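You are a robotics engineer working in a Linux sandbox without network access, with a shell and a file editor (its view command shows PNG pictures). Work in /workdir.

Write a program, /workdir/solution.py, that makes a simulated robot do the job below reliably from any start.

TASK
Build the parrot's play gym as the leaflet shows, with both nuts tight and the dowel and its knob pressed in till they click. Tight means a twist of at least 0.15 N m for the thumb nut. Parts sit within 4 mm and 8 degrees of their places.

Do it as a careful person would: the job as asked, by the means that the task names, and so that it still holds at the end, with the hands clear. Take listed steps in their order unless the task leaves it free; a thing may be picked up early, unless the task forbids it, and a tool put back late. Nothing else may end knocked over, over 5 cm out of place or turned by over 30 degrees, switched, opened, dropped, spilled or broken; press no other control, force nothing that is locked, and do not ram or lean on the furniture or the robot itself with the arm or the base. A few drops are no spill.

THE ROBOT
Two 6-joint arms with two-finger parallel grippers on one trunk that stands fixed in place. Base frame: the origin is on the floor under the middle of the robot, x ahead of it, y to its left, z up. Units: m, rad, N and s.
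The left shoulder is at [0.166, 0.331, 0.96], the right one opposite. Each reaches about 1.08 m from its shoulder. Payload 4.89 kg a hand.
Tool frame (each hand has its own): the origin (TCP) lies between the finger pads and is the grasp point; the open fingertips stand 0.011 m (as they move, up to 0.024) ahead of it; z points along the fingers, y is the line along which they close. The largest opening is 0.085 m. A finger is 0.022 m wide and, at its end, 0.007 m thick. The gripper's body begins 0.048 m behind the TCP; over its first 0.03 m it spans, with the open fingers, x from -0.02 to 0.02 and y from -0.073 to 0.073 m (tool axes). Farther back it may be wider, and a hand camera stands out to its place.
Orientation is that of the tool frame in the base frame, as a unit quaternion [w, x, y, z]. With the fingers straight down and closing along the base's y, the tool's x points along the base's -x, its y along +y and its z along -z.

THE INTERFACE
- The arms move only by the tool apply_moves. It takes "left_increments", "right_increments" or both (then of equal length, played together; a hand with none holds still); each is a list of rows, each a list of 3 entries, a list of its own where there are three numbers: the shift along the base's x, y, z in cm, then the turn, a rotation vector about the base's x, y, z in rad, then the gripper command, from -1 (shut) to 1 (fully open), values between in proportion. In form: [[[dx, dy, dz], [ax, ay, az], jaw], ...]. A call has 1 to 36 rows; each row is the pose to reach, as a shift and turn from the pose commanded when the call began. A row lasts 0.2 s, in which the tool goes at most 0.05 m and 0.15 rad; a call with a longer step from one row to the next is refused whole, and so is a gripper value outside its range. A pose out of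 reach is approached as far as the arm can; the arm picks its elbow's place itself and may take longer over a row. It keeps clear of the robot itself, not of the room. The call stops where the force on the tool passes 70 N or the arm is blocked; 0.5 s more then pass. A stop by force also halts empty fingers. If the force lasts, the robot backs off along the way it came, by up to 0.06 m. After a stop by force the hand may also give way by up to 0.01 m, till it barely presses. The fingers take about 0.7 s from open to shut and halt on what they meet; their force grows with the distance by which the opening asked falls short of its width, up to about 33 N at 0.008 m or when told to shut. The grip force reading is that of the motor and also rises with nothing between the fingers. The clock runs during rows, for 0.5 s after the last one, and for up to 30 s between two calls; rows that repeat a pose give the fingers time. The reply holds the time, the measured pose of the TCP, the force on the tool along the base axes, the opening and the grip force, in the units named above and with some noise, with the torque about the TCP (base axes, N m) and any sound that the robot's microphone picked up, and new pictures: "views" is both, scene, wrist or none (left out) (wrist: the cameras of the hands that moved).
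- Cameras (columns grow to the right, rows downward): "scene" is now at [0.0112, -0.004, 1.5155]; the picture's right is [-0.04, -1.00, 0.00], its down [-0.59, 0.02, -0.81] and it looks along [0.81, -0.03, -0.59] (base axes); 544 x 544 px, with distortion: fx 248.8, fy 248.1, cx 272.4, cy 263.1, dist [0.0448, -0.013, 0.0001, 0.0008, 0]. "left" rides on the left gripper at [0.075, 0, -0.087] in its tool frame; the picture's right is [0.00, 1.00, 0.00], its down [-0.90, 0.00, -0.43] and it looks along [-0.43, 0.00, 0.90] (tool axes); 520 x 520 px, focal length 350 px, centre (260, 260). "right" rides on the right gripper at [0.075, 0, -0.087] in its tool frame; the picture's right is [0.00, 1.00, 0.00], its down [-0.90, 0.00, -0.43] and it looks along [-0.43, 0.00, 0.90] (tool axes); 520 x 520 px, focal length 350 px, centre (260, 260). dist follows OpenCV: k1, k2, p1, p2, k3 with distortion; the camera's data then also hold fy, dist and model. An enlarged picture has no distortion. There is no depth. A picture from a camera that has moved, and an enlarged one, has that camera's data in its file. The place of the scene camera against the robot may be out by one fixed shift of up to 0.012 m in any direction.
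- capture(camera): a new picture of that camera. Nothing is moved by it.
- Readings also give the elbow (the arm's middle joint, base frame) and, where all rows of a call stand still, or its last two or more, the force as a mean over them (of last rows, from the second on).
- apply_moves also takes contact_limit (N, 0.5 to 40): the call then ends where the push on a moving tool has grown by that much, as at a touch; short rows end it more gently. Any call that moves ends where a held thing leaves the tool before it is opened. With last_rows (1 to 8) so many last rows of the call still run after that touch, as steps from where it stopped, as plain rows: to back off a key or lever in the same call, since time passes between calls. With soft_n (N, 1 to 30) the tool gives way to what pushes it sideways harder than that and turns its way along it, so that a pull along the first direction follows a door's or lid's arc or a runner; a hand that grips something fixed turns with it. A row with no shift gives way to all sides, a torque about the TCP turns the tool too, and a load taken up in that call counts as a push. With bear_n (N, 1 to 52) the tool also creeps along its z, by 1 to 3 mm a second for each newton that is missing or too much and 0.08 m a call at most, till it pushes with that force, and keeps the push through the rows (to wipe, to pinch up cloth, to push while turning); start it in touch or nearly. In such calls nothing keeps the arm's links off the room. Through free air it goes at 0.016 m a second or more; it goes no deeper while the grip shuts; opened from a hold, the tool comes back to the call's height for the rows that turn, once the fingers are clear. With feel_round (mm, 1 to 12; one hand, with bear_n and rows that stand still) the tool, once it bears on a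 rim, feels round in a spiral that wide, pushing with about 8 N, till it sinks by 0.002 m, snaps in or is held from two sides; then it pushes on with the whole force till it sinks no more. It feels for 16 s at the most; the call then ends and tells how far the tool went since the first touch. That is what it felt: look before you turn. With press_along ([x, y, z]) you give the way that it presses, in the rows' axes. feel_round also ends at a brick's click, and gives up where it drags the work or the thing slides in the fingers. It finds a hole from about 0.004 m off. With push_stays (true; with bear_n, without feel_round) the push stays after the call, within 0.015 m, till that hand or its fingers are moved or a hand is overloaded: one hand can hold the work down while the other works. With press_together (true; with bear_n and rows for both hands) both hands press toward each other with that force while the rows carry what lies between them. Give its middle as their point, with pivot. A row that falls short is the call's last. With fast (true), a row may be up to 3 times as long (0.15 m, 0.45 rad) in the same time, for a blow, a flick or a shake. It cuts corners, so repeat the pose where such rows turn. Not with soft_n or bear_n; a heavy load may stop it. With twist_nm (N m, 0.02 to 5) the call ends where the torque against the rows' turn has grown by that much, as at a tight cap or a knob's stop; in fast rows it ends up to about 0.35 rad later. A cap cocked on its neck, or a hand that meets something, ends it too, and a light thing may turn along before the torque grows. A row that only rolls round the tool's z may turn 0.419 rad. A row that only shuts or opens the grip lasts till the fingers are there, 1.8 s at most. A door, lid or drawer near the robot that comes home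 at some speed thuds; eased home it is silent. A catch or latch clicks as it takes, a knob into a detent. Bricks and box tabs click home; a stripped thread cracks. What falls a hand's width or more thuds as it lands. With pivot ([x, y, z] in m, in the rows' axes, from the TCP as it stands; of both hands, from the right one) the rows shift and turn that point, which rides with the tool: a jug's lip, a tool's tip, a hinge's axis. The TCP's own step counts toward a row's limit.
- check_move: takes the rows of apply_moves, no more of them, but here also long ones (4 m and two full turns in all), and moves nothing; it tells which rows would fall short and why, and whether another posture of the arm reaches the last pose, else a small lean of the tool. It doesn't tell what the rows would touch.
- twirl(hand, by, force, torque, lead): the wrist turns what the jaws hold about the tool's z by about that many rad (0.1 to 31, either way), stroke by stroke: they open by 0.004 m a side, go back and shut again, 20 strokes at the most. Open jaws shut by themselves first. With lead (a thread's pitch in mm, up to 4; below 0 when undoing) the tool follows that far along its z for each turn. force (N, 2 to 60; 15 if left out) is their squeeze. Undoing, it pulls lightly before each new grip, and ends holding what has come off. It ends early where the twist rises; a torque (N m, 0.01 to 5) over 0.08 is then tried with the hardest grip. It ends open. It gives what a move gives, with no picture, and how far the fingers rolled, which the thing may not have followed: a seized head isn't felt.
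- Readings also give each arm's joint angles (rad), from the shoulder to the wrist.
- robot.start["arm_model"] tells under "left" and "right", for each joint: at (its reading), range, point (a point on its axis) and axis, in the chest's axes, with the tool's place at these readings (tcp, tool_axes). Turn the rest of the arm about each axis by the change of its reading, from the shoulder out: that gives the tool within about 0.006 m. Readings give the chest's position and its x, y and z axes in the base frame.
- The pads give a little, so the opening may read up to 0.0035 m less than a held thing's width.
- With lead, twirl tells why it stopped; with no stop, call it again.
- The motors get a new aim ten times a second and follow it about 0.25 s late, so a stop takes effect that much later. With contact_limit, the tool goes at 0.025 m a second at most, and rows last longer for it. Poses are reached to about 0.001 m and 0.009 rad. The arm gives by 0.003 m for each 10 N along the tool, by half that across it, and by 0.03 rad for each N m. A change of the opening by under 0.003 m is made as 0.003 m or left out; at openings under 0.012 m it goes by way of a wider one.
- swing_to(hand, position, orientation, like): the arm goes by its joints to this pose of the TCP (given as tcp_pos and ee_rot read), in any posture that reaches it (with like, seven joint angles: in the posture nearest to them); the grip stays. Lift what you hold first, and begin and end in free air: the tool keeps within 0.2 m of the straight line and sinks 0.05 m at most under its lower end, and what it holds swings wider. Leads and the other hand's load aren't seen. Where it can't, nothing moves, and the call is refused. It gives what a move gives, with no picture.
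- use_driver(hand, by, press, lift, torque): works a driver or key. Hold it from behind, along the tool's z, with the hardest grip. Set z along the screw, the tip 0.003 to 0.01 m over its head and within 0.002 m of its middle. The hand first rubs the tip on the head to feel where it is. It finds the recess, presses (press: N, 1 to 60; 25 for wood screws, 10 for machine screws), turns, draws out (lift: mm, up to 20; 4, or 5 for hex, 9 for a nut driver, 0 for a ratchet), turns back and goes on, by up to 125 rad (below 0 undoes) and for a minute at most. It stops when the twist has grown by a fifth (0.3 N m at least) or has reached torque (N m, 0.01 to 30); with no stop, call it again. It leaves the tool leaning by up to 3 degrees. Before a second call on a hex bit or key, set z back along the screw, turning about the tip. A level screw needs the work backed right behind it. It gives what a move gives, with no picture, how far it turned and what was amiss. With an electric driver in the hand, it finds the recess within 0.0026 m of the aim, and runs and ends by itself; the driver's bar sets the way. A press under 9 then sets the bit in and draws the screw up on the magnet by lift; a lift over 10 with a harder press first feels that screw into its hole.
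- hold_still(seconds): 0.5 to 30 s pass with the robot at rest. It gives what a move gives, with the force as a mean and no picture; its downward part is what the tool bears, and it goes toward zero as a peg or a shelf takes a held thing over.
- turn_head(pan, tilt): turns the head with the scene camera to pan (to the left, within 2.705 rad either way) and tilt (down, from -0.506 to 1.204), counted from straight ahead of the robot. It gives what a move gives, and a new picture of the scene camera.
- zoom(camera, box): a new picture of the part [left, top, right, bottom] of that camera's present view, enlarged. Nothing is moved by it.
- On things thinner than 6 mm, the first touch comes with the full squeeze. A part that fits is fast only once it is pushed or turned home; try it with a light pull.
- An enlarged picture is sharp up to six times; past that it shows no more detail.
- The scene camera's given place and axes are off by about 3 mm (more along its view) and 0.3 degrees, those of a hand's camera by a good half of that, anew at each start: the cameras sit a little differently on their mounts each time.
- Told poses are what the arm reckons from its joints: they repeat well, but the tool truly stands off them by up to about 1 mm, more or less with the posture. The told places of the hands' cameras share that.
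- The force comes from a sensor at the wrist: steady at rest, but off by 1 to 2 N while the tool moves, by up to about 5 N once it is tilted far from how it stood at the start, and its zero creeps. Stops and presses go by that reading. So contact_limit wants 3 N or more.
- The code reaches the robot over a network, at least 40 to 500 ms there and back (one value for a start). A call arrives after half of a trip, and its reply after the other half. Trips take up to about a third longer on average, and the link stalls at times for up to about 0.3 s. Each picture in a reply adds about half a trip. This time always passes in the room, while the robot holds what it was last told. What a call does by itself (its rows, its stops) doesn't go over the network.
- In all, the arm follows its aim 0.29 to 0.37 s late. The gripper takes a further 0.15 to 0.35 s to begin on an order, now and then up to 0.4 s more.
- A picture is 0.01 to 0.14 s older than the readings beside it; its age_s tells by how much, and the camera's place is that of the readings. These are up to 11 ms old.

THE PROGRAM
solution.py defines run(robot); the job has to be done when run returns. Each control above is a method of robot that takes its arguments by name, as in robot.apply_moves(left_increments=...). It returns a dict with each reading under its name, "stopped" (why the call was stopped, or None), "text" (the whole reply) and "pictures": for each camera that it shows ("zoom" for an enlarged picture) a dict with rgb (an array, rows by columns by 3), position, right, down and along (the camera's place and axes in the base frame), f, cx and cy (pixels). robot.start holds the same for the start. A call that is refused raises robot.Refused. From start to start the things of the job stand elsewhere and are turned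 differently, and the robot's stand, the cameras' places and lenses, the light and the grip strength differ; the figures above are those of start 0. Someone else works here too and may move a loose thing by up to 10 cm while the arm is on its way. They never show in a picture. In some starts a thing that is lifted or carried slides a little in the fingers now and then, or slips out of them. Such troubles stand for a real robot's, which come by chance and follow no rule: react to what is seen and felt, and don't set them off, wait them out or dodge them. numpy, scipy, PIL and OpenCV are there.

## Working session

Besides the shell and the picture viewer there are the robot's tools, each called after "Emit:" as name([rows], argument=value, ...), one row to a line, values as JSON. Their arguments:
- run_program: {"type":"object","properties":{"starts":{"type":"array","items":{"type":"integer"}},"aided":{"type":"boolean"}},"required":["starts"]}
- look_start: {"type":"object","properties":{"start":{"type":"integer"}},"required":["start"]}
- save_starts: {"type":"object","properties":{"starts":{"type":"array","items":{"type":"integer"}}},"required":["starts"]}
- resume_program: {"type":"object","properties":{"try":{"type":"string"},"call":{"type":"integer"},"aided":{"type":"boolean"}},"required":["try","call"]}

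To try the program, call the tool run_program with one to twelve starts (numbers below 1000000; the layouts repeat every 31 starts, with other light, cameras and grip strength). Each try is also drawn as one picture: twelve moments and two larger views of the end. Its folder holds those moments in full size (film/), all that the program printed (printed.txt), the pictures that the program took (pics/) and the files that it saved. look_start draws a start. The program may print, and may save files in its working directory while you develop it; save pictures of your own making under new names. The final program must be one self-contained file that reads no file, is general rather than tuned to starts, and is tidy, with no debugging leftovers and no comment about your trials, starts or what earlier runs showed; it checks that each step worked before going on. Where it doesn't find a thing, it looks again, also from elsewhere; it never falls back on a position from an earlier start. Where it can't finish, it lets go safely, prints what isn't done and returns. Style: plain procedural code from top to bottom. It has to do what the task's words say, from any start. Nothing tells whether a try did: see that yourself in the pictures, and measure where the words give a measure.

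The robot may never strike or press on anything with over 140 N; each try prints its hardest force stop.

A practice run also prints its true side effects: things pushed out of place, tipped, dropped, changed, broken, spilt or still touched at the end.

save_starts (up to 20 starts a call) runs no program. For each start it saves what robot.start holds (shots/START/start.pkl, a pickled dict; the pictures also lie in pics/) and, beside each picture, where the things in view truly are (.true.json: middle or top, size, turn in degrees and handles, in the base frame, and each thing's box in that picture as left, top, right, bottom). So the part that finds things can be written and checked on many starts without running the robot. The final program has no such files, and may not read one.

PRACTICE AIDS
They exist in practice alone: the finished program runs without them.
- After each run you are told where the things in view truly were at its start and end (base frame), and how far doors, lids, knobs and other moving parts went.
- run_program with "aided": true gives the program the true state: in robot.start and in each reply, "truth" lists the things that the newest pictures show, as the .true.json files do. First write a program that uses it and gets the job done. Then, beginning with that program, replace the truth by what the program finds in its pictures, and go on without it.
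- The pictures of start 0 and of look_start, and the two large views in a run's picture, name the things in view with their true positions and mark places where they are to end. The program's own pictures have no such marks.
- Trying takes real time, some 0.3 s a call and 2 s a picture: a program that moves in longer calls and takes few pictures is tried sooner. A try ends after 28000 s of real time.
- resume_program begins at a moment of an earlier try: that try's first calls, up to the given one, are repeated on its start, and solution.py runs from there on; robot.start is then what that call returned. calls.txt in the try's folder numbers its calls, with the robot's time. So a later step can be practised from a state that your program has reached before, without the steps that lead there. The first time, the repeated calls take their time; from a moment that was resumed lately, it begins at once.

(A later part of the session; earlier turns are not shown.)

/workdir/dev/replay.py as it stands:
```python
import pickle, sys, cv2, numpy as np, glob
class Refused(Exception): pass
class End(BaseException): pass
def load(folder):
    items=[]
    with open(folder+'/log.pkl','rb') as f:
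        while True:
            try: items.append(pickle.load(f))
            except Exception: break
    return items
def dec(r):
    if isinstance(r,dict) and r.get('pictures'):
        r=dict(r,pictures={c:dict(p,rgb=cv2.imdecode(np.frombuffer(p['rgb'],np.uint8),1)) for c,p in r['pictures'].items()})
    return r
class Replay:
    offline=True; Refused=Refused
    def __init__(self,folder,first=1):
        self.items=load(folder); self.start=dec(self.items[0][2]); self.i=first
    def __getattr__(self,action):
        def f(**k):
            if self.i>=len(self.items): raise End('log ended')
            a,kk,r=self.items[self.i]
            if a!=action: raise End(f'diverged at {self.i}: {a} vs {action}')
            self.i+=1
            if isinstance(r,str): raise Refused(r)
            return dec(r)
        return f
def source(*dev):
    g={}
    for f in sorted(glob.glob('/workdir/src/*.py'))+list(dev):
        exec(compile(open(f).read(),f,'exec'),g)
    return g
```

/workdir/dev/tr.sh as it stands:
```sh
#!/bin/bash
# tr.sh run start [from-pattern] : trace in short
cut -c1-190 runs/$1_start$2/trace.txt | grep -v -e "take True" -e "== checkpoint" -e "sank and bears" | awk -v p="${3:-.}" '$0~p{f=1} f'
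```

```bash
cd /workdir; dev/tr.sh 026 34 | grep -n "" | sed -n '1,200p' | cut -c1-170 | awk '/ladder|side/{f=1} f' | head -90
```

```text
59:[290 781s] plan left ladder side left c1.0 t10 a-0 undr s0.703 -> t10 a-3 undr s0.646  grip [ 7.  0. 82.] (5s)
60:[292 790s]  sight left ladder side True d(-0.8 0.0 0.0 | 0.0 0.0 0.2) ERR(-0.3 -0.7 -0.6 t0)
61:[297 801s]   STOP stopped in row 5 (left hand): the held thing left the tool; the commanded pose is now the measured one
62:[297 801s] MISHAP in play the left ladder side has slipped out of the fingers
63:[303 830s]  confirm scene ['(853 309 825 y-160 l0)'] -> (883 320 813 y178 l21) 0.45 flat ['0.33']
64:[305 840s]  confirm scene ['(948 245 825 y-168 l0)'] -> (912 240 827 y-165 l1) 0.33 flat ['0.26']
65:[307 851s]  confirm scene ['(842 395 766 y31 l90)', '(857 404 766 y31 l90)', '(831 389 766 y-149 l90)'] -> (833 391 773 y31 l91) 0.45 flat ['0.32', '0.34', '0.36']
66:[311 871s]  confirm left ['(909 419 766 y-0 l90)', '(908 431 766 y90 l90)'] -> (909 418 766 y-1 l90) 0.25 flat ['0.25', '0.23']
67:[313 878s]  confirm left ['(877 212 770 y87 l90)'] -> (876 207 770 y87 l90) 0.21 flat ['0.21']
68:[315 882s]  confirm left ['(834 214 770 y87 l90)'] -> (852 227 803 y89 l86) 0.32 flat ['0.13']
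69:[319 895s]  confirm left ['(905 439 766 y90 l90)', '(906 438 766 y-0 l90)'] -> (909 441 766 y90 l90) 0.35 flat ['0.35', '0.15']
70:[323 910s]  confirm left ['(832 390 766 y28 l90)', '(834 390 766 y-150 l90)'] -> (829 394 790 y31 l65) 0.89 flat ['0.33', '0.24']
71:[323 910s]  locate left ladder side True (829 394 790 y31 l65) None ERR(-0.5 -1.2 -1.3 t65)
72:[323 910s]  stock
73:[323 910s] plan left ladder side None
74:[323 910s] plan SHIFT left ladder side None
75:[323 910s] plan ASKEW left ladder side None
76:[323 910s] MISHAP in fetch there is no grip for the left ladder side
77:[329 961s]  confirm scene ['(832 395 790 y31 l65)'] -> (830 394 790 y31 l65) 0.95 flat ['0.95']
78:[329 961s]  locate left ladder side True (830 394 790 y31 l65) None ERR(-0.4 -1.3 -1.3 t65)
79:[331 968s]  confirm scene ['(794 422 749 y1 l0)', '(794 422 749 y-179 l0)'] -> (792 422 749 y1 l0) 1.01 flat ['1.01', '1.01']
80:[331 968s]  locate red rung True (792 422 749 y1 l0) None ERR(0.0 -1.1 -0.1 t0)
81:[331 968s]  stock
82:[331 968s] plan left ladder side None
83:[331 968s] plan SHIFT left ladder side None
84:[331 968s] plan ASKEW left ladder side None
85:[331 968s] MISHAP in fetch there is no grip for the left ladder side
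86:[337 1011s]  confirm scene ['(832 395 790 y31 l65)'] -> (830 394 790 y31 l65) 0.96 flat ['0.96']
87:[337 1011s]  locate left ladder side True (830 394 790 y31 l65) None ERR(-0.3 -1.1 -1.3 t65)
88:[339 1019s]  confirm scene ['(794 422 749 y-179 l0)', '(794 422 749 y1 l0)'] -> (792 422 749 y-179 l0) 1.01 flat ['1.01', '1.01']
89:[339 1019s]  locate red rung True (792 422 749 y-179 l0) None ERR(-0.1 -1.3 -0.1 t0)
90:[339 1019s]  stock
91:[339 1019s] plan left ladder side None
92:[339 1019s] plan SHIFT left ladder side None
93:[339 1019s] plan ASKEW left ladder side None
94:[339 1019s] MISHAP in fetch there is no grip for the left ladder side
95:[345 1062s]  confirm scene ['(832 395 790 y31 l65)'] -> (830 394 790 y31 l65) 0.98 flat ['0.98']
96:[345 1062s]  locate left ladder side True (830 394 790 y31 l65) None ERR(-0.3 -1.2 -1.3 t65)
97:[347 1068s]  confirm scene ['(794 422 749 y-179 l0)', '(794 422 749 y-179 l0)'] -> (792 422 749 y-178 l0) 1.05 flat ['1.05', '1.05']
98:[347 1068s]  locate red rung True (792 422 749 y-178 l0) None ERR(0.1 -1.3 -0.1 t0)
99:[347 1068s]  stock
100:[347 1068s] plan left ladder side None
101:[347 1068s] plan SHIFT left ladder side None
102:[347 1068s] plan ASKEW left ladder side None
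103:[347 1068s] MISHAP in fetch there is no grip for the left ladder side
104:[353 1115s]  confirm scene ['(832 394 790 y31 l65)', '(842 395 766 y31 l90)', '(842 395 766 y31 l90)'] -> (830 394 790 y31 l65) 0.95 flat ['0.95', '0.52', '0.53']
105:[353 1115s]  locate left ladder side True (830 394 790 y31 l65) None ERR(-0.4 -1.1 -1.3 t65)
106:[355 1128s]  confirm scene ['(794 422 749 y-179 l0)', '(794 422 749 y-179 l0)'] -> (792 422 749 y-179 l0) 1.02 flat ['1.02', '1.02']
107:[355 1128s]  locate red rung True (792 422 749 y-179 l0) None ERR(0.1 -1.0 -0.1 t0)
108:[355 1128s]  stock
109:[355 1128s] plan left ladder side None
110:[355 1128s] plan SHIFT left ladder side None
111:[355 1128s] plan ASKEW left ladder side None
112:[355 1128s] MISHAP in fetch there is no grip for the left ladder side
113:[361 1175s]  confirm scene ['(832 394 790 y31 l65)', '(841 395 766 y31 l90)', '(842 395 766 y31 l90)'] -> (830 394 790 y31 l65) 0.96 flat ['0.96', '0.55', '0.54']
114:[361 1175s]  locate left ladder side True (830 394 790 y31 l65) None ERR(-0.5 -1.0 -1.3 t65)
115:[363 1188s]  confirm scene ['(794 422 749 y-179 l0)', '(794 422 749 y-179 l0)'] -> (792 422 749 y-179 l0) 1.02 flat ['1.02', '1.02']
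116:[363 1188s]  locate red rung True (792 422 749 y-179 l0) None ERR(-0.0 -1.0 -0.1 t0)
117:[363 1188s]  stock
118:[363 1188s] plan left ladder side None
119:[363 1188s] plan SHIFT left ladder side None
120:[363 1188s] plan ASKEW left ladder side None
121:[363 1188s] MISHAP in fetch there is no grip for the left ladder side
122:[369 1232s]  confirm scene ['(832 394 790 y31 l65)', '(842 396 766 y31 l90)', '(842 396 766 y31 l90)'] -> (830 394 790 y31 l65) 0.96 flat ['0.96', '0.53', '0.53']
123:[369 1232s]  locate left ladder side True (830 394 790 y31 l65) None ERR(-0.4 -1.1 -1.3 t65)
124:[371 1244s]  confirm scene ['(794 422 749 y-179 l0)', '(794 422 749 y-179 l0)'] -> (792 422 749 y-179 l0) 1.02 flat ['1.02', '1.02']
125:[371 1244s]  locate red rung True (792 422 749 y-179 l0) None ERR(0.0 -1.0 -0.1 t0)
126:[371 1244s]  stock
127:[371 1244s] plan left ladder side None
128:[371 1244s] plan SHIFT left ladder side None
129:[371 1244s] plan ASKEW left ladder side None
130:[371 1244s] MISHAP in fetch there is no grip for the left ladder side
131:[371 1244s] GAVE UP left ladder side
```

```bash
cd /workdir; cat dev/pic.py; ls runs/026_start34/ck; grep -n -E "^(32[0-9]|33[01]) " runs/026_start34/calls.txt; python dev/pic.py runs/026_start34 2 520 321 323 329 331
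```

```text
"""pic.py run cols size call... : montage of the pictures of these calls (numbers as in trace.txt), turned upright"""
import sys; sys.path.insert(0,'dev')
from replay import *
import re
run=glob.glob('runs/%s*'%sys.argv[1])[0] if not sys.argv[1].startswith('runs') else sys.argv[1]
cols,size=int(sys.argv[2]),int(sys.argv[3])
it=load(run); n0=int(re.match(r'\[(\d+)',open(run+'/trace.txt').read()).group(1))
first=next(i for i in (0,) ); n0=n0 if n0>60 or 'load' in open(run+'/trace.txt').read()[:0] else 0
if len(sys.argv)>4 and sys.argv[4].startswith('n0='): n0=int(sys.argv.pop(4)[3:])
ims=[]
for arg in sys.argv[4:]:
    n,*crop=arg.split(':'); a,k,r=it[int(n)-n0]
    c,p=list(dec(r)['pictures'].items())[0]; im=p['rgb'][...,::-1]
    if k.get('camera') in('left','right'): im=im[::-1,::-1]
    if crop:
        x,y,w=map(int,crop[0].split(',')); im=im[y:y+w,x:x+w]
    im=cv2.resize(im,(size,size),interpolation=cv2.INTER_AREA if size<im.shape[0] else cv2.INTER_CUBIC); cv2.putText(im,n,(3,14),0,0.5,(0,0,255),1); ims.append(im)
while len(ims)%cols: ims.append(ims[0]*0)
cv2.imwrite('dev/a.png',np.vstack([np.hstack(ims[i:i+cols]) for i in range(0,len(ims),cols)]))
116.pkl
185.pkl
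290.pkl
297.pkl
323.pkl
331.pkl
339.pkl
347.pkl
355.pkl
36.pkl
363.pkl
371.pkl
57.pkl
76.pkl
83.pkl
320:320 903.7 s apply_moves
321:321 903.7 s zoom
322:322 910.3 s apply_moves
323:323 910.4 s zoom
324:324 937.1 s apply_moves
325:325 937.1 s zoom
326:326 937.2 s zoom
327:327 937.4 s zoom
328:328 961.2 s apply_moves
329:329 961.2 s zoom
330:330 967.8 s apply_moves
331:331 967.9 s zoom
```

View /workdir/dev/a.png

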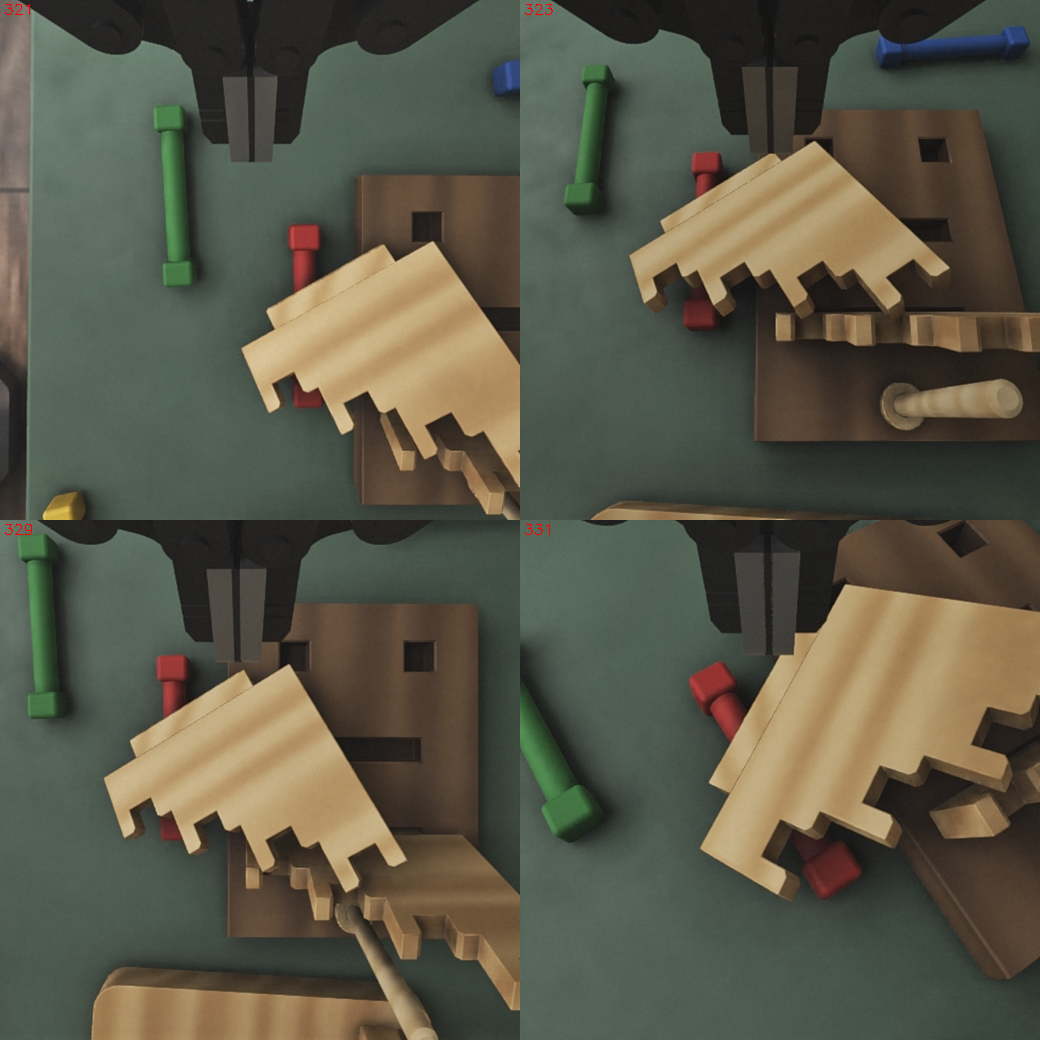

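```bash
cd /workdir; cat src/25_kit.py src/70_planning.py
```

```text
def kind(turns, pinches=(), lying=(), area=600, tinted=0.7, flip=None):
    """What a kind of part has besides its shape.

    turns: how many turns about z leave it the same; flip: the height (mm) about which it can be turned over as well;
    pinches: (point, closing axis, width, extra cost); lying: the ways it can rest other than upright, each with the
    turn that repeats it; area: what it covers from above (mm2); tinted: the share of it that shows its colour."""
    return dict(turns=np.array([spin(Z, 360 * k / turns) for k in range(turns)]), pinches=pinches,
                flips=[np.eye(4)] + ([] if flip is None else [pose(2 * flip * MM * Z) @ spin(X, 180)]),
                rests=[(np.eye(4), 0 if turns == ROUND else 360 / turns), *lying], area=area, tinted=tinted)


def bar_pinches(places, rolls, z, width):
    return [((0, y, z), np.array([np.cos(roll), 0, s * np.sin(roll)]), width, abs(y) / 80 + roll)
            for y in places for roll in np.radians(rolls) for s in ((1, -1) if roll else (1,))]


def pinches_at(heights, closing, width):
    """Pinches across a small part: the first is the best, the others are for when it has fallen awkwardly."""
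    return [((0, 0, z), closing, width, 1.5 * (z != heights[0])) for z in heights]


ROUND = 24
ON_SIDE, ON_EDGE, UPSIDE_DOWN = (spin(Y, 90), 360), (spin(Y, 90), 180), (spin(X, 180), 0)
KINDS = {
    "base": kind(1, area=64000),
    "rack": kind(1, area=30000),
    "post": kind(4, [((0, 0, z), Y, 22, z / 300 + 2 * (z < 50)) for z in (12, 35, 60, 80, 100, 120, 138)]
                 + [((0, 0, -9), Y, 16, 4)], [ON_SIDE], 3000),
    "perch": kind(2, bar_pinches((0, -60, 60), (0, 7, 13, 22, 32, 73), 9, 18), [ON_EDGE], 5500, flip=9),
    "nut": kind(ROUND, pinches_at((10, 5, 15), Y, 28), [UPSIDE_DOWN, ON_SIDE], tinted=0.4),
    "side": kind(1, [((x, 0, z), s * Y, 12, abs(x) / 100) for s in (1, -1)
                     for x, z in ((48, 95), (16, 70), (0, 45), (-16, 43), (32, 80))]
                 + [((48, y, 107), s * X, 32, 3) for s in (1, -1) for y in (3, -3)]
                 + [((-56, y, 20), s * Z, 40, 5) for s in (1, -1) for y in (3, -3)],
                 [(spin(X, 90), 360), (spin(X, -90), 360)], 1500),
    "rung": kind(2, bar_pinches((0,), (0, 7, 13, 22), 0, 14) + [((0, y, 0), X, 19, 4) for y in (49, -49)], area=1800),
    "dowel": kind(ROUND, [((0, 0, z), Y, 10, z / 25) for z in (15, 22, 35, 55, 80, 105)]
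                  + [((0, 0, 3.7), Y, 22, 5)], [(spin(Y, 93), 360)], 900),
    "block": kind(4, pinches_at((9, 15), Y, 31.8) + [((0, 0, 9), unit(X + Y), 43.6, 4)], [ON_EDGE], 1000, flip=9),
    "hexagon": kind(6, pinches_at((9, 15), X, 34.3) + [((0, 0, 9), Y, 39.6, 3)], [ON_EDGE], 1000, flip=9),
    "wheel": kind(ROUND, pinches_at((9, 15), Y, 38), [ON_EDGE], 1000, flip=8),
    "knob": kind(ROUND, pinches_at((9, 16), Y, 24), [ON_SIDE], 450),
    "cup": kind(ROUND, [((0, 0, 35), Y, 49.8, 0), ((0, 0, 6), Y, 43.8, 2)], [UPSIDE_DOWN, (spin(Y, 85), 360)], 1900, 0.25),
}
STOPS = {"nut": 5.5, "dowel": 8, "knob": 1.5}    # how far over its seat a part stops before it is turned or pressed


def leaflet_steps():
    """The parts in the leaflet's order.

    Each has a name, kind, colour, seat over the base's top (mm), the parts that it goes onto,
    and how far (mm) it slides from the first touch to its seat."""
    posts, sides = ("left post", "right post"), ("left ladder side", "right ladder side")
    slot_x, slot_y = np.mean(LADDER_SLOTS, 0)
    stack = (("blue", "block", 6.5), ("orange", "wheel", 24.5), ("purple", "hexagon", 40.5), ("yellow", "wheel", 58.5),
             ("red", "block", 74.5), ("green", "knob", 105))
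    return [
        *[(name, "post", "wood", (*hole, 0), (), 16) for name, hole in zip(posts[::-1], POST_HOLES[::-1])],
        ("perch", "perch", "wood", (POST_HOLES[0][0], 0, 150), posts, 26),
        *[(f"{side} nut", "nut", "white", (*hole, 168), (post,), 8) for side, hole, post in zip(HANDS, POST_HOLES, posts)],
        *[(name, "side", "wood", (*slot, 0), (), 12) for name, slot in zip(sides, LADDER_SLOTS)],
        *[(f"{colour} rung", "rung", colour, (slot_x + x, slot_y, z + 7), sides, 20)
          for colour, (x, z) in zip(("red", "yellow", "green", "blue"), NOTCHES)],
        ("dowel", "dowel", "wood", (*DOWEL_HOLE, 0), (), 15),
        *[(f"{colour} {piece}", piece, colour, (*DOWEL_HOLE, z), ("dowel",), 119 - z) for colour, piece, z in stack],
        *[(f"{row} cup", "cup", "steel", (*hole, -9), (), 9) for row, hole in zip(("back", "front"), CUP_HOLES)],
    ]


ORDER = [step[0] for step in leaflet_steps()]


# ---------------------------------------------------------------- choosing grips

@functools.lru_cache(maxsize=None)
def grips(kind_name):
    """The ways to hold a kind of part: tool poses in the part's frame, their widths and their costs."""
    shape, found = shapes()[kind_name], []
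    aside = 2 if kind_name == "nut" else 7           # a nut's knurled rim creeps off the edge of a pad
    offsets = np.array(list(itertools.product((0, -aside, aside), [0], (3.5, 5, 7, 11, 17))))
    pad = box(np.arange(-10, 11, 2.5), (1, -1), -np.arange(1, 37, 2.5))
    for point, closing, width, extra in KINDS[kind_name]["pinches"]:
        down = unit(closing * closing[2] - Z) if abs(closing[2]) < 1 else X
        for angle in range(-180, 180, 10):
            start = frame(np.cross(closing, down), closing, down, np.array(point) * MM) @ spin(Y, angle)
            touch, bite = [depth_outside(shape, apply(start, (offsets[:, None] + pad * [1, y, 1]).reshape(-1, 3) * MM))
                           .min(1).reshape(len(offsets), -1) < 0 for y in (width / 2 - 0.4, width / 2 + 0.9)]
            for offset, touched in zip(offsets[~bite.any(1)], touch[~bite.any(1)]):
                if touched.sum() >= 4:
                    spread = np.sqrt(pad[touched][:, [0, 2]].var(0).sum())
                    found.append((start @ pose(offset * MM - Z * reach_of_tips(width * MM)), width * MM,
                                  extra + 4 / (spread + 0.5) + 0.03 * abs(offset[0]) + 1.5 / offset[2]))
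    return [np.array(column) for column in zip(*found)]


def grips_of(name):
    """The ways to hold a part; while it is held, only the one."""
    thing = THINGS[name]
    if thing["hand"] is None:
        return grips(thing["kind"])
    return inverse(thing["in_hand"])[None], np.array([thing["width"]]), np.zeros(1)


def pose_costs(hand, at, lift, longest=MAX_STRETCH - 0.002):
    """How awkward tool poses are, from which the tool must also rise by lift; inf where out of reach."""
    stance = posture(hand, at)
    stretch = np.maximum(stance["stretch"], posture(hand, shifted(at, Z * lift))["stretch"])
    tilt = np.degrees(np.arccos(np.clip(-at[..., 2, 2], -1, 1)))
    cost = ((tilt / 50) ** 2 + np.maximum(0, stretch - 0.775) / 0.04 + 0.15 * np.abs(stance["roll"])
            + 0.8 * np.maximum(0, at[..., 2, 0]))
    return np.where((stretch < longest) & (tilt < 76), cost, np.inf)


def foreseen(name, meanwhile=True):
    """What will stand about when this part's turn comes; with meanwhile, also what stands about until then."""
    earlier = [part for part in ORDER[:ORDER.index(name)] if not THINGS[part]["done"]]
    return (solids([name] + ([] if meanwhile else earlier))
            + [(THINGS[part]["shape"], seat_pose(part), 0.0) for part in earlier])


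def site(name, T, lift, others, skew=0, gap=FINGER_GAP):
    """A pose among other solids at which the part is to be taken or left, with a first cost of each grip and turn.

    With a skew (degrees) the fingers come down that far askew, and turn the part as they close."""
    thing, (held, widths, _) = THINGS[name], grips_of(name)
    gripped, gap = turned(T, Z * np.radians(skew), apply(T, thing["shape"]["middle"])), gap + 0.6 * MM * abs(skew)
    flips = KINDS[thing["kind"]]["flips"][:None if lean(T) > 45 or thing["hand"] else 1]
    at = np.vstack([gripped @ KINDS[thing["kind"]]["turns"] @ flip for flip in flips])[None] @ held[:, None]
    lowest = (at[..., 2, 3] + reach_of_tips(widths)[:, None] * at[..., 2, 2] - 0.011 * np.abs(at[..., 2, 0])
              - ((widths[:, None] + gap) / 2 + 0.007) * np.abs(at[..., 2, 1]))
    floor = apply(T, thing["shape"]["cloud"])[:, 2].min()
    if thing["kind"] in ("perch", "rung"):
        floor = level_under(at[..., :3, 3] + 0.02 * at[..., :3, 2])
    over_floor = (lowest - floor) / MM
    lowest_tip, longest = (-4, MAX_STRETCH + 0.001) if thing["hand"] else (1.5, MAX_STRETCH - 0.002)
    usable = (over_floor > lowest_tip) & (at[..., 2, 2] < -0.2)
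    costs = {hand: np.full(usable.shape, np.inf) for hand in HANDS}
    for hand in [thing["hand"]] if thing["hand"] else HANDS:
        costs[hand][usable] = pose_costs(hand, at[usable], lift, longest) + 0.5 * np.maximum(0, 2.5 - over_floor[usable])
    return dict(name=name, T=T, gripped=gripped, gap=gap, lift=lift, others=others, at=at, costs=costs, hovers={})


def way_out(hand, at, opening, part, others, spare=AMPLE_ROOM):
    """A clear way for the open hand from the part: the pose where it ends and its clearance."""
    best = (None, 0.0)
    for way in (-at[:3, 2], unit(Z - at[:3, 2]), Z):
        least = spare
        for distance in np.arange(0.012, 0.2, 0.012):
            U = shifted(at, way * distance)
            least = hand_room(hand, U, opening, others, least) if in_reach(hand, U) else 0.0
            if least <= best[1] or min(room(shape, U, part, 2 * MM) for shape in hand_shapes(in_mm(opening))) < 2 * MM:
                break
            if distance > 0.03 and all(hand_room(hand, U, o, part + others, 0.01) >= 0.01 for o in (0.0, opening)):
                best = U, least
                break
        if best[1] >= spare:
            break
    return best


def access(hand, place, at, width):
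    """For the tool pose at which a part is held at a site: where the empty hand hovers, and the least clearance."""
    opening, others, shape = width + place["gap"], place["others"], THINGS[place["name"]]["shape"]
    part, gripped = [(shape, place["T"], 0.0)], [(shape, place["gripped"], 0.0)]
    if (room(hand_shapes(in_mm(width))[1], at, gripped, 2 * MM) < 2 * MM
            or min(room(piece, at, part, 2 * MM) for piece in hand_shapes(in_mm(opening))) < 2 * MM):
        return None, 0.0
    spare = hand_room(hand, at, opening, others, AMPLE_ROOM)
    for height in np.linspace(0, place["lift"], int(place["lift"] / 0.015) + 2):
        if spare > LEAST_ROOM:
            spare = hand_room(hand, shifted(at, Z * height), width, others, spare)
    return way_out(hand, at, opening, part, others, spare) if spare > LEAST_ROOM else (None, 0.0)


def check_site(place, hand, grip, turn):
    """Add to a first cost what the lack of room makes of it."""
    hover, spare = access(hand, place, place["at"][grip, turn], grips_of(place["name"])[1][grip])
    place["hovers"][hand, grip, turn] = hover
    place["costs"][hand][grip, turn] += (AMPLE_ROOM - spare) / (3 * MM) if spare > LEAST_ROOM else np.inf


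def totals(source, target):
    own = grips_of(source["name"])[2]
    return np.array([own + source["costs"][hand].min(1) + target["costs"][hand].min(1) for hand in HANDS])


def choose_grip(source, target, patience=8000):
    """The best hand and grip to bring the part from one site to the other, or None."""
    _, widths, own = grips_of(source["name"])
    total, best = totals(source, target), None
    for count in range(patience):
        side, grip = np.unravel_index(total.argmin(), total.shape)
        if total[side, grip] >= (best["cost"] - 0.01 * count if best else np.inf):
            break
        hand = HANDS[side]
        keys = [(hand, grip, place["costs"][hand][grip].argmin()) for place in (source, target)]
        unchecked = [(place, key) for place, key in zip((source, target), keys) if key not in place["hovers"]]
        if unchecked:
            check_site(unchecked[-1][0], *unchecked[-1][1])
            total[side, grip] = own[grip] + source["costs"][hand][grip].min() + target["costs"][hand][grip].min()
        else:
            best = dict(hand=hand, cost=total[side, grip], width=widths[grip], source=source, target=target,
                        hover=source["hovers"][keys[0]], take=source["at"][keys[0][1:]],
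                        leave=target["at"][keys[1][1:]])
    return best


def free_spots(name, others, count):
    """Roomy places on the table or on the bare base, where both hands can get at a part."""
    spots = box(np.arange(0.6, 0.95, 0.025), np.arange(-0.35, 0.36, 0.025), [0])
    spots[:, 2] = level_under(spots)
    spare = np.array([cv2.pointPolygonTest(JOB["table outline"], tuple(spot[:2]), True) - 0.03 for spot in spots])
    for shape, T, _ in others:
        rim = cv2.convexHull(apply(T, shape["cloud"])[:, :2].astype(np.float32))
        apart = np.array([-cv2.pointPolygonTest(rim, tuple(spot[:2]), True) for spot in spots])
        spare = np.minimum(spare, np.abs(apart) if shape is shapes()["base"] else apart)
    base = THINGS["base"]
    if THINGS[name]["shape"]["size"] < 0.05:
        holes = apply(base["T"], base["shape"]["points"][base["shape"]["owner"] < 0])
        spare = np.minimum(spare, np.linalg.norm(spots[:, None, :2] - holes[:, :2], axis=2).min(1) + 0.005)
    spare[np.linalg.norm(apply(inverse(base["T"]), spots)[:, None, :2] / MM - CUP_HOLES, axis=2).min(1) < 25] = 0
    far = np.hypot(spots[:, 0] - 0.06, np.abs(spots[:, 1]) + 0.42)
    worth, chosen = np.where(spare > 0.022, np.minimum(spare, 0.045) - 0.12 * far, -np.inf), []
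    while len(chosen) < count and worth.max() > -np.inf:
        chosen.append(spots[worth.argmax()])
        worth[np.linalg.norm(spots - chosen[-1], axis=1) < 0.06] = -np.inf
    return chosen


def rest_sites(name):
    """Sites at which the part can be laid down for a while."""
    thing, others = THINGS[name], foreseen(name)
    if name == "perch":
        for y in (-0.02, 0.01, -0.06):
            T = THINGS["base"]["T"] @ pose((-0.07, y, BASE_TOP * MM)) @ spin(Z, 90)
            if room(thing["shape"], shifted(T, Z * 0.006), others, 0.005) >= 0.005:
                yield site(name, T, LIFT_OFF, others)
    rests = resting(thing)[1:] if thing["kind"] in ("post", "dowel") else [
        way for way in resting(thing) if lean(way[0]) < lean(thing["T"]) + 45]
    for spot, (rest, period) in itertools.product(free_spots(name, others, 6), rests):
        for yaw in np.arange(0, period or 1, 30):
            T = pose(spot) @ spin(Z, yaw) @ rest
            feet = apply(T, thing["shape"]["cloud"])
            steady = (level_under(feet) == spot[2]).all() and all(on_table(p, 0.03) for p in feet[::1 + len(feet) // 40])
            if steady and room(thing["shape"], shifted(T, Z * 0.008), others, 0.007) >= 0.007:
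                yield site(name, T, LIFT_OFF, others)


def seat_pose(name, height=0.0, offset=0 * X):
    """Where the part belongs, raised by a height and set off, going by how the base and its mates truly stand."""
    thing, base = THINGS[name], THINGS["base"]["T"]
    T = base @ shifted(thing["seat"], Z * height + offset)
    mates = [THINGS[mate] for mate in thing["mates"]]
    if not mates or not all(mate["done"] for mate in mates):
        return T
    anchors = [(thing["seat"][0, 3], mate["seat"][1, 3], thing["seat"][2, 3] + height) for mate in mates]
    found = np.array([apply(mate["T"] @ inverse(mate["seat"]), anchor) for mate, anchor in zip(mates, anchors)])
    yaw = np.degrees(np.arctan2(*(found[0] - found[-1])[1::-1])) - 90 if len(mates) > 1 else heading(T)
    return pose([*found.mean(0)[:2], T[2, 3]] + offset) @ spin(Z, yaw)


def best_first(places, bound):
    """The most promising of the sites in turn, going by a bound on their cost that rises as grips are ruled out."""
    places = list(places)
    for _ in range(min(30, len(places))):
        place = places.pop(np.argmin([bound(place) for place in places]))
        if bound(place) == np.inf:
            return
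        yield place


def plan_detour(name, source, seat, best=None):
    """A plan that lays the part down where a better grip can be had, if that beats the best so far."""
    def bound(rest):
        return totals(source, rest).min() + totals(rest, seat).min()

    for rest in best_first(rest_sites(name), bound):
        if best and bound(rest) >= best["cost"] - (not best["final"]):
            break
        first = choose_grip(source, rest, 800)
        second = first and choose_grip(rest, seat, 800)
        if second and (best is None or first["cost"] + second["cost"] < best["cost"]):
            best = dict(first, final=False, cost=first["cost"] + second["cost"])
    return best


def plan_shift(name, source=None):
    """A plan that lays the part down in the open, upright or else with its top to the robot, to go on from there."""
    def bound(rest):
        return totals(source or rest, rest).min() + lean(rest["T"]) / 12 + 3 * rest["T"][0, 2]

    plans = (choose_grip(source or rest, rest, 800) for rest in best_first(rest_sites(name), bound))
    return next((dict(plan, final=False) for plan in plans if plan), None)


def seat_site(name):
    """The part's seat as a site; a nut's grip has to leave the arm a good swing clockwise."""
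    seat = site(name, seat_pose(name), THINGS[name]["entry"] + HOVER, foreseen(name, meanwhile=False))
    for costs in seat["costs"].values() if THINGS[name]["kind"] == "nut" else ():
        ahead = np.cumprod([np.roll(costs < np.inf, k, axis=1) for k in range(8)], axis=0).sum(0)
        costs[:] = np.where(ahead > 3, costs + 0.25 * (8 - ahead), np.inf)
    return seat


def source_site(name, others):
    thing = THINGS[name]
    return site(name, thing["T"], thing["entry"] + HOVER if thing["on"] else LIFT_OFF, others)


def plan_move(name, others, straight=True):
    """How to fetch the part from among these solids to its seat, or else to a place from where that can be done."""
    source, seat = source_site(name, others), seat_site(name)
    best = choose_grip(source, seat) if straight else None
    best = best and dict(best, final=True)
    if best is None or best["cost"] > AWKWARD:
        best = plan_detour(name, source, seat, best)
    return best


def plan_askew(name):
    """A plan that brings a loose part into the open although the fingers have little room or can't get square to it."""
    thing, others = THINGS[name], solids([name])
    for skew in () if thing["on"] else (0, 15, -15, 30, -30, 40, -40, 50, -50):
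        source = site(name, thing["T"], LIFT_OFF, others, skew, FINGER_GAP if skew else 0.004)
        free = not skew or all(room(thing["shape"], shifted(T, Z * 3 * MM), others, MM) >= MM
                               for T in line(thing["T"], source["gripped"]))
        plan = free and choose_grip(source, source, 800) and plan_shift(name, source)
        if plan:
            return plan
    return None
```

```bash
cd /workdir; dev/tr.sh 026 48 "plan left nut" | cut -c1-180; cat runs/026_start48/printed.txt
```

```text
[121 350s] plan left nut left c4.1 t30 a-30 undr s0.562 -> t30 a15 undr s0.769  grip [-8. -2. 29.] (0s)
[123 357s]  sight left nut True d(-1.7 -0.3 0.0 | 0.0 0.0 0.0) true?
[129 371s]  in hand 0.81 0.74 d(-0.3 0.2 -0.1 | -0.0 0.0 -0.0) true?
[131 375s]  in hand 0.82 0.19 d(-0.2 0.0 -0.0 | -0.0 0.0 -0.0) true?
[132 378s]  lower short 6.0 dF [-0.4  0.1  0.5] stopped
[215 644s]   twist drop 0.11
[220 652s]   twist drop 0.06
[225 660s]   twist drop 0.30
[225 660s]  tight True after 93 calls F[-0.8 -1.1 -0.7] T[ 0.19 -0.14  0.02] o37.1 short 0.0
[228 663s]  inspect left nut True 0.89 (rival 0.46) d(0.2 0.1 0.6 | -0.1 0.3 0.0) true?
[232 669s]  stock
[232 669s] plan right nut right c3.3 t20 a-16 undr s0.528 -> t20 a60 undr s0.763  grip [-3. -4. 30.] (1s)
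[234 676s]  sight right nut True d(-1.5 0.6 0.0 | 0.0 0.0 0.0) true?
[240 691s]  in hand 0.45 0.24 0.40 d(1.5 1.4 0.0 | -0.0 0.0 -0.0) true?
[242 695s]  in hand 0.58 0.25 0.57 d(1.4 1.5 0.0 | 0.0 -0.0 0.0) true?
[244 698s]  in hand 0.66 0.39 d(0.2 0.3 0.0 | 0.0 -0.0 0.0) true?
[245 702s]  lower short 4.9 dF [-0.1 -0.2  1.2] stopped
[248 714s]   text: heard: thud
[249 716s] MISHAP in tighten the right nut has slipped out of the fingers
[255 734s]  confirm scene ['(1179 129 753 y96 l90)', '(1203 126 748 y1 l0)', '(1210 127 748 y1 l180)'] -> (1182 124 753 y87 l90) 0.42 flat ['0.42', '0.28', '0.26']
[258 748s]  confirm scene ['(857 -198 778 y-146 l90)', '(859 -201 773 y1 l0)', '(863 -201 773 y2 l180)'] -> (861 -198 774 y-121 l88) 0.69 flat ['0.57', '0.50', '0.52']
[258 748s]  locate right nut True (861 -198 774 y-121 l88) None true?
[258 748s]  stock
[258 748s] plan right nut right c8.3 t2 a-121 undr s0.730 -> t0 a-0 undr s0.534 STAGE(675.0 -233.5 753.4 y90.0 l90.0) grip [-20.   0.  10.] (11s)
[260 765s]  sight right nut False d(0.0 0.0 0.0 | 0.0 0.0 0.0) true?
[260 765s] MISHAP in take the right nut is not where it was
[266 785s]  confirm scene ['(1180 129 753 y96 l90)', '(1205 126 748 y-2 l0)', '(1194 125 748 y1 l180)'] -> (1179 125 753 y87 l90) 0.55 flat ['0.55', '0.22', '0.23']
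[266 785s]  locate right nut True (1179 125 753 y87 l90) None true?
[266 785s]  stock
[266 785s] plan right nut None
[266 785s] plan SHIFT right nut None
[266 785s] plan ASKEW right nut None
[266 785s] MISHAP in fetch there is no grip for the right nut
[272 809s]  confirm scene ['(1182 129 753 y96 l90)', '(1180 129 753 y96 l90)', '(1196 125 748 y1 l0)'] -> (1184 125 753 y87 l90) 0.43 flat ['0.43', '0.22', '0.24']
[275 824s]  confirm scene ['(857 -198 778 y-146 l90)', '(856 -200 773 y0 l0)', '(864 -200 773 y3 l180)'] -> (861 -198 778 y-151 l90) 0.72 flat ['0.72', '0.48', '0.53']
[275 824s]  locate right nut True (861 -198 778 y-151 l90) None true?
[275 824s]  stock
[275 824s] plan right nut right c7.4 t30 a29 over s0.596 -> t60 a45 undr s0.638  grip [-12. -12.  25.] (11s)
[278 845s]  sight right nut True d(0.2 -1.0 0.0 | 0.0 0.0 1.6) true?
[283 856s] MISHAP in take the fingers did not get the right nut up
[289 875s]  confirm scene ['(857 -192 778 y-157 l90)', '(858 -194 773 y0 l0)', '(859 -199 778 y-159 l90)'] -> (862 -194 774 y20 l95) 0.70 flat ['0.69', '0.53', '0.69']
[289 875s]  locate right nut True (862 -194 774 y20 l95) None true?
[289 875s]  stock
[289 875s] plan right nut right c8.6 t5 a20 undr s0.703 -> t0 a-0 undr s0.534 STAGE(675.0 -233.5 753.4 y90.0 l90.0) grip [-20.   0.   8.] (8s)
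[291 889s]  sight right nut True d(-0.2 -1.1 0.0 | 0.0 -0.0 -0.8) true?
[297 903s]  in hand 0.60 0.51 d(0.7 -0.4 0.0 | 0.0 -0.0 0.0) true?
[299 906s]  in hand 0.61 0.60 d(-0.4 -0.1 -0.0 | 0.0 -0.0 0.0) true?
[300 908s]  lower short 5.4 dF [-0.3  0.4  0. ] stopped
[302 911s] plan right nut right c6.2 t40 a-90 over s0.610 -> t50 a75 undr s0.728  grip [ -4. -14.  30.] (7s)
[304 925s]  sight right nut True d(0.2 -3.3 0.0 | 0.0 0.0 -0.8) true?
[310 942s]  in hand 0.35 0.31 0.50 d(-0.5 -1.5 0.6 | -5.6 1.4 0.0) true?
[312 946s]  in hand 0.73 0.66 d(-0.0 -0.1 -0.0 | 0.0 -0.0 -0.0) true?
[313 951s]  lower short -3.9 dF [-0.2  0.4  2.7] -
[321 965s]   twist drop 0.00
[430 1190s]   twist drop 0.02
[535 1409s]   twist drop 0.02
[616 1573s]   twist drop 0.02
[680 1705s]  tight False after 366 calls F[-0.4 -0.9  2.2] T[-0.14  0.07  0.06] o34.7 short 0.0
[683 1708s]  inspect right nut False 0.45 (rival 0.37) d(0.1 -0.0 -0.0 | 0.1 -0.0 0.0) 
[685 1715s]  base True d(-0.3 -0.8 0.0 | 0.0 0.0 0.0) ERR(-0.4 -0.5 -0.1 t0)
[685 1715s]  inspect right nut True 0.65 (rival 0.65) d(0.0 0.0 -0.0 | -0.0 0.0 -0.0) true?
[685 1715s] MISHAP in advance the right nut is not fast
[689 1722s]  stock
[691 1729s]  sight right nut True d(0.9 1.2 0.0 | 0.0 0.0 0.0) true?
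[734 1862s]   twist drop 0.03
[806 2096s]  tight False after 111 calls F[-0.1  0.7  0.4] T[-0.09 -0.01 -0.03] o35.7 short 0.0
[809 2099s]  inspect right nut True 0.48 (rival 0.32) d(0.2 0.1 0.9 | 0.0 0.1 -0.0) true?
[809 2099s] MISHAP in advance the right nut is not fast
[813 2105s]  stock
[815 2112s]  sight right nut True d(0.9 0.6 0.0 | 0.0 0.0 0.0) true?
[824 2137s]   STOP stopped in row 15 (right hand): the held thing left the tool; the commanded pose is now the measured one
[824 2137s] MISHAP in play the right nut has slipped out of the fingers
[825 2139s]   STOP stopped in row 3 (right hand): the held thing left the tool; the commanded pose is now the measured one
[825 2139s] MISHAP in glide the right arm was stopped: stopped in row 3 (right hand): the held thing left the tool; the commanded pose is now the measured one
the right nut has slipped out of the fingers
the right nut is not where it was
there is no grip for the right nut
the fingers did not get the right nut up
the right nut is not fast
the right nut is not fast
the right nut has slipped out of the fingers
the right arm was stopped: stopped in row 3 (right hand): the held thing left the tool; the commanded pose is now the measured one
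Not built in: right nut, left ladder side, right ladder side, red rung, yellow rung, green rung, blue rung, dowel, blue block, orange wheel, purple hexagon, yellow wheel, red block, green knob, back cup, front cup
```

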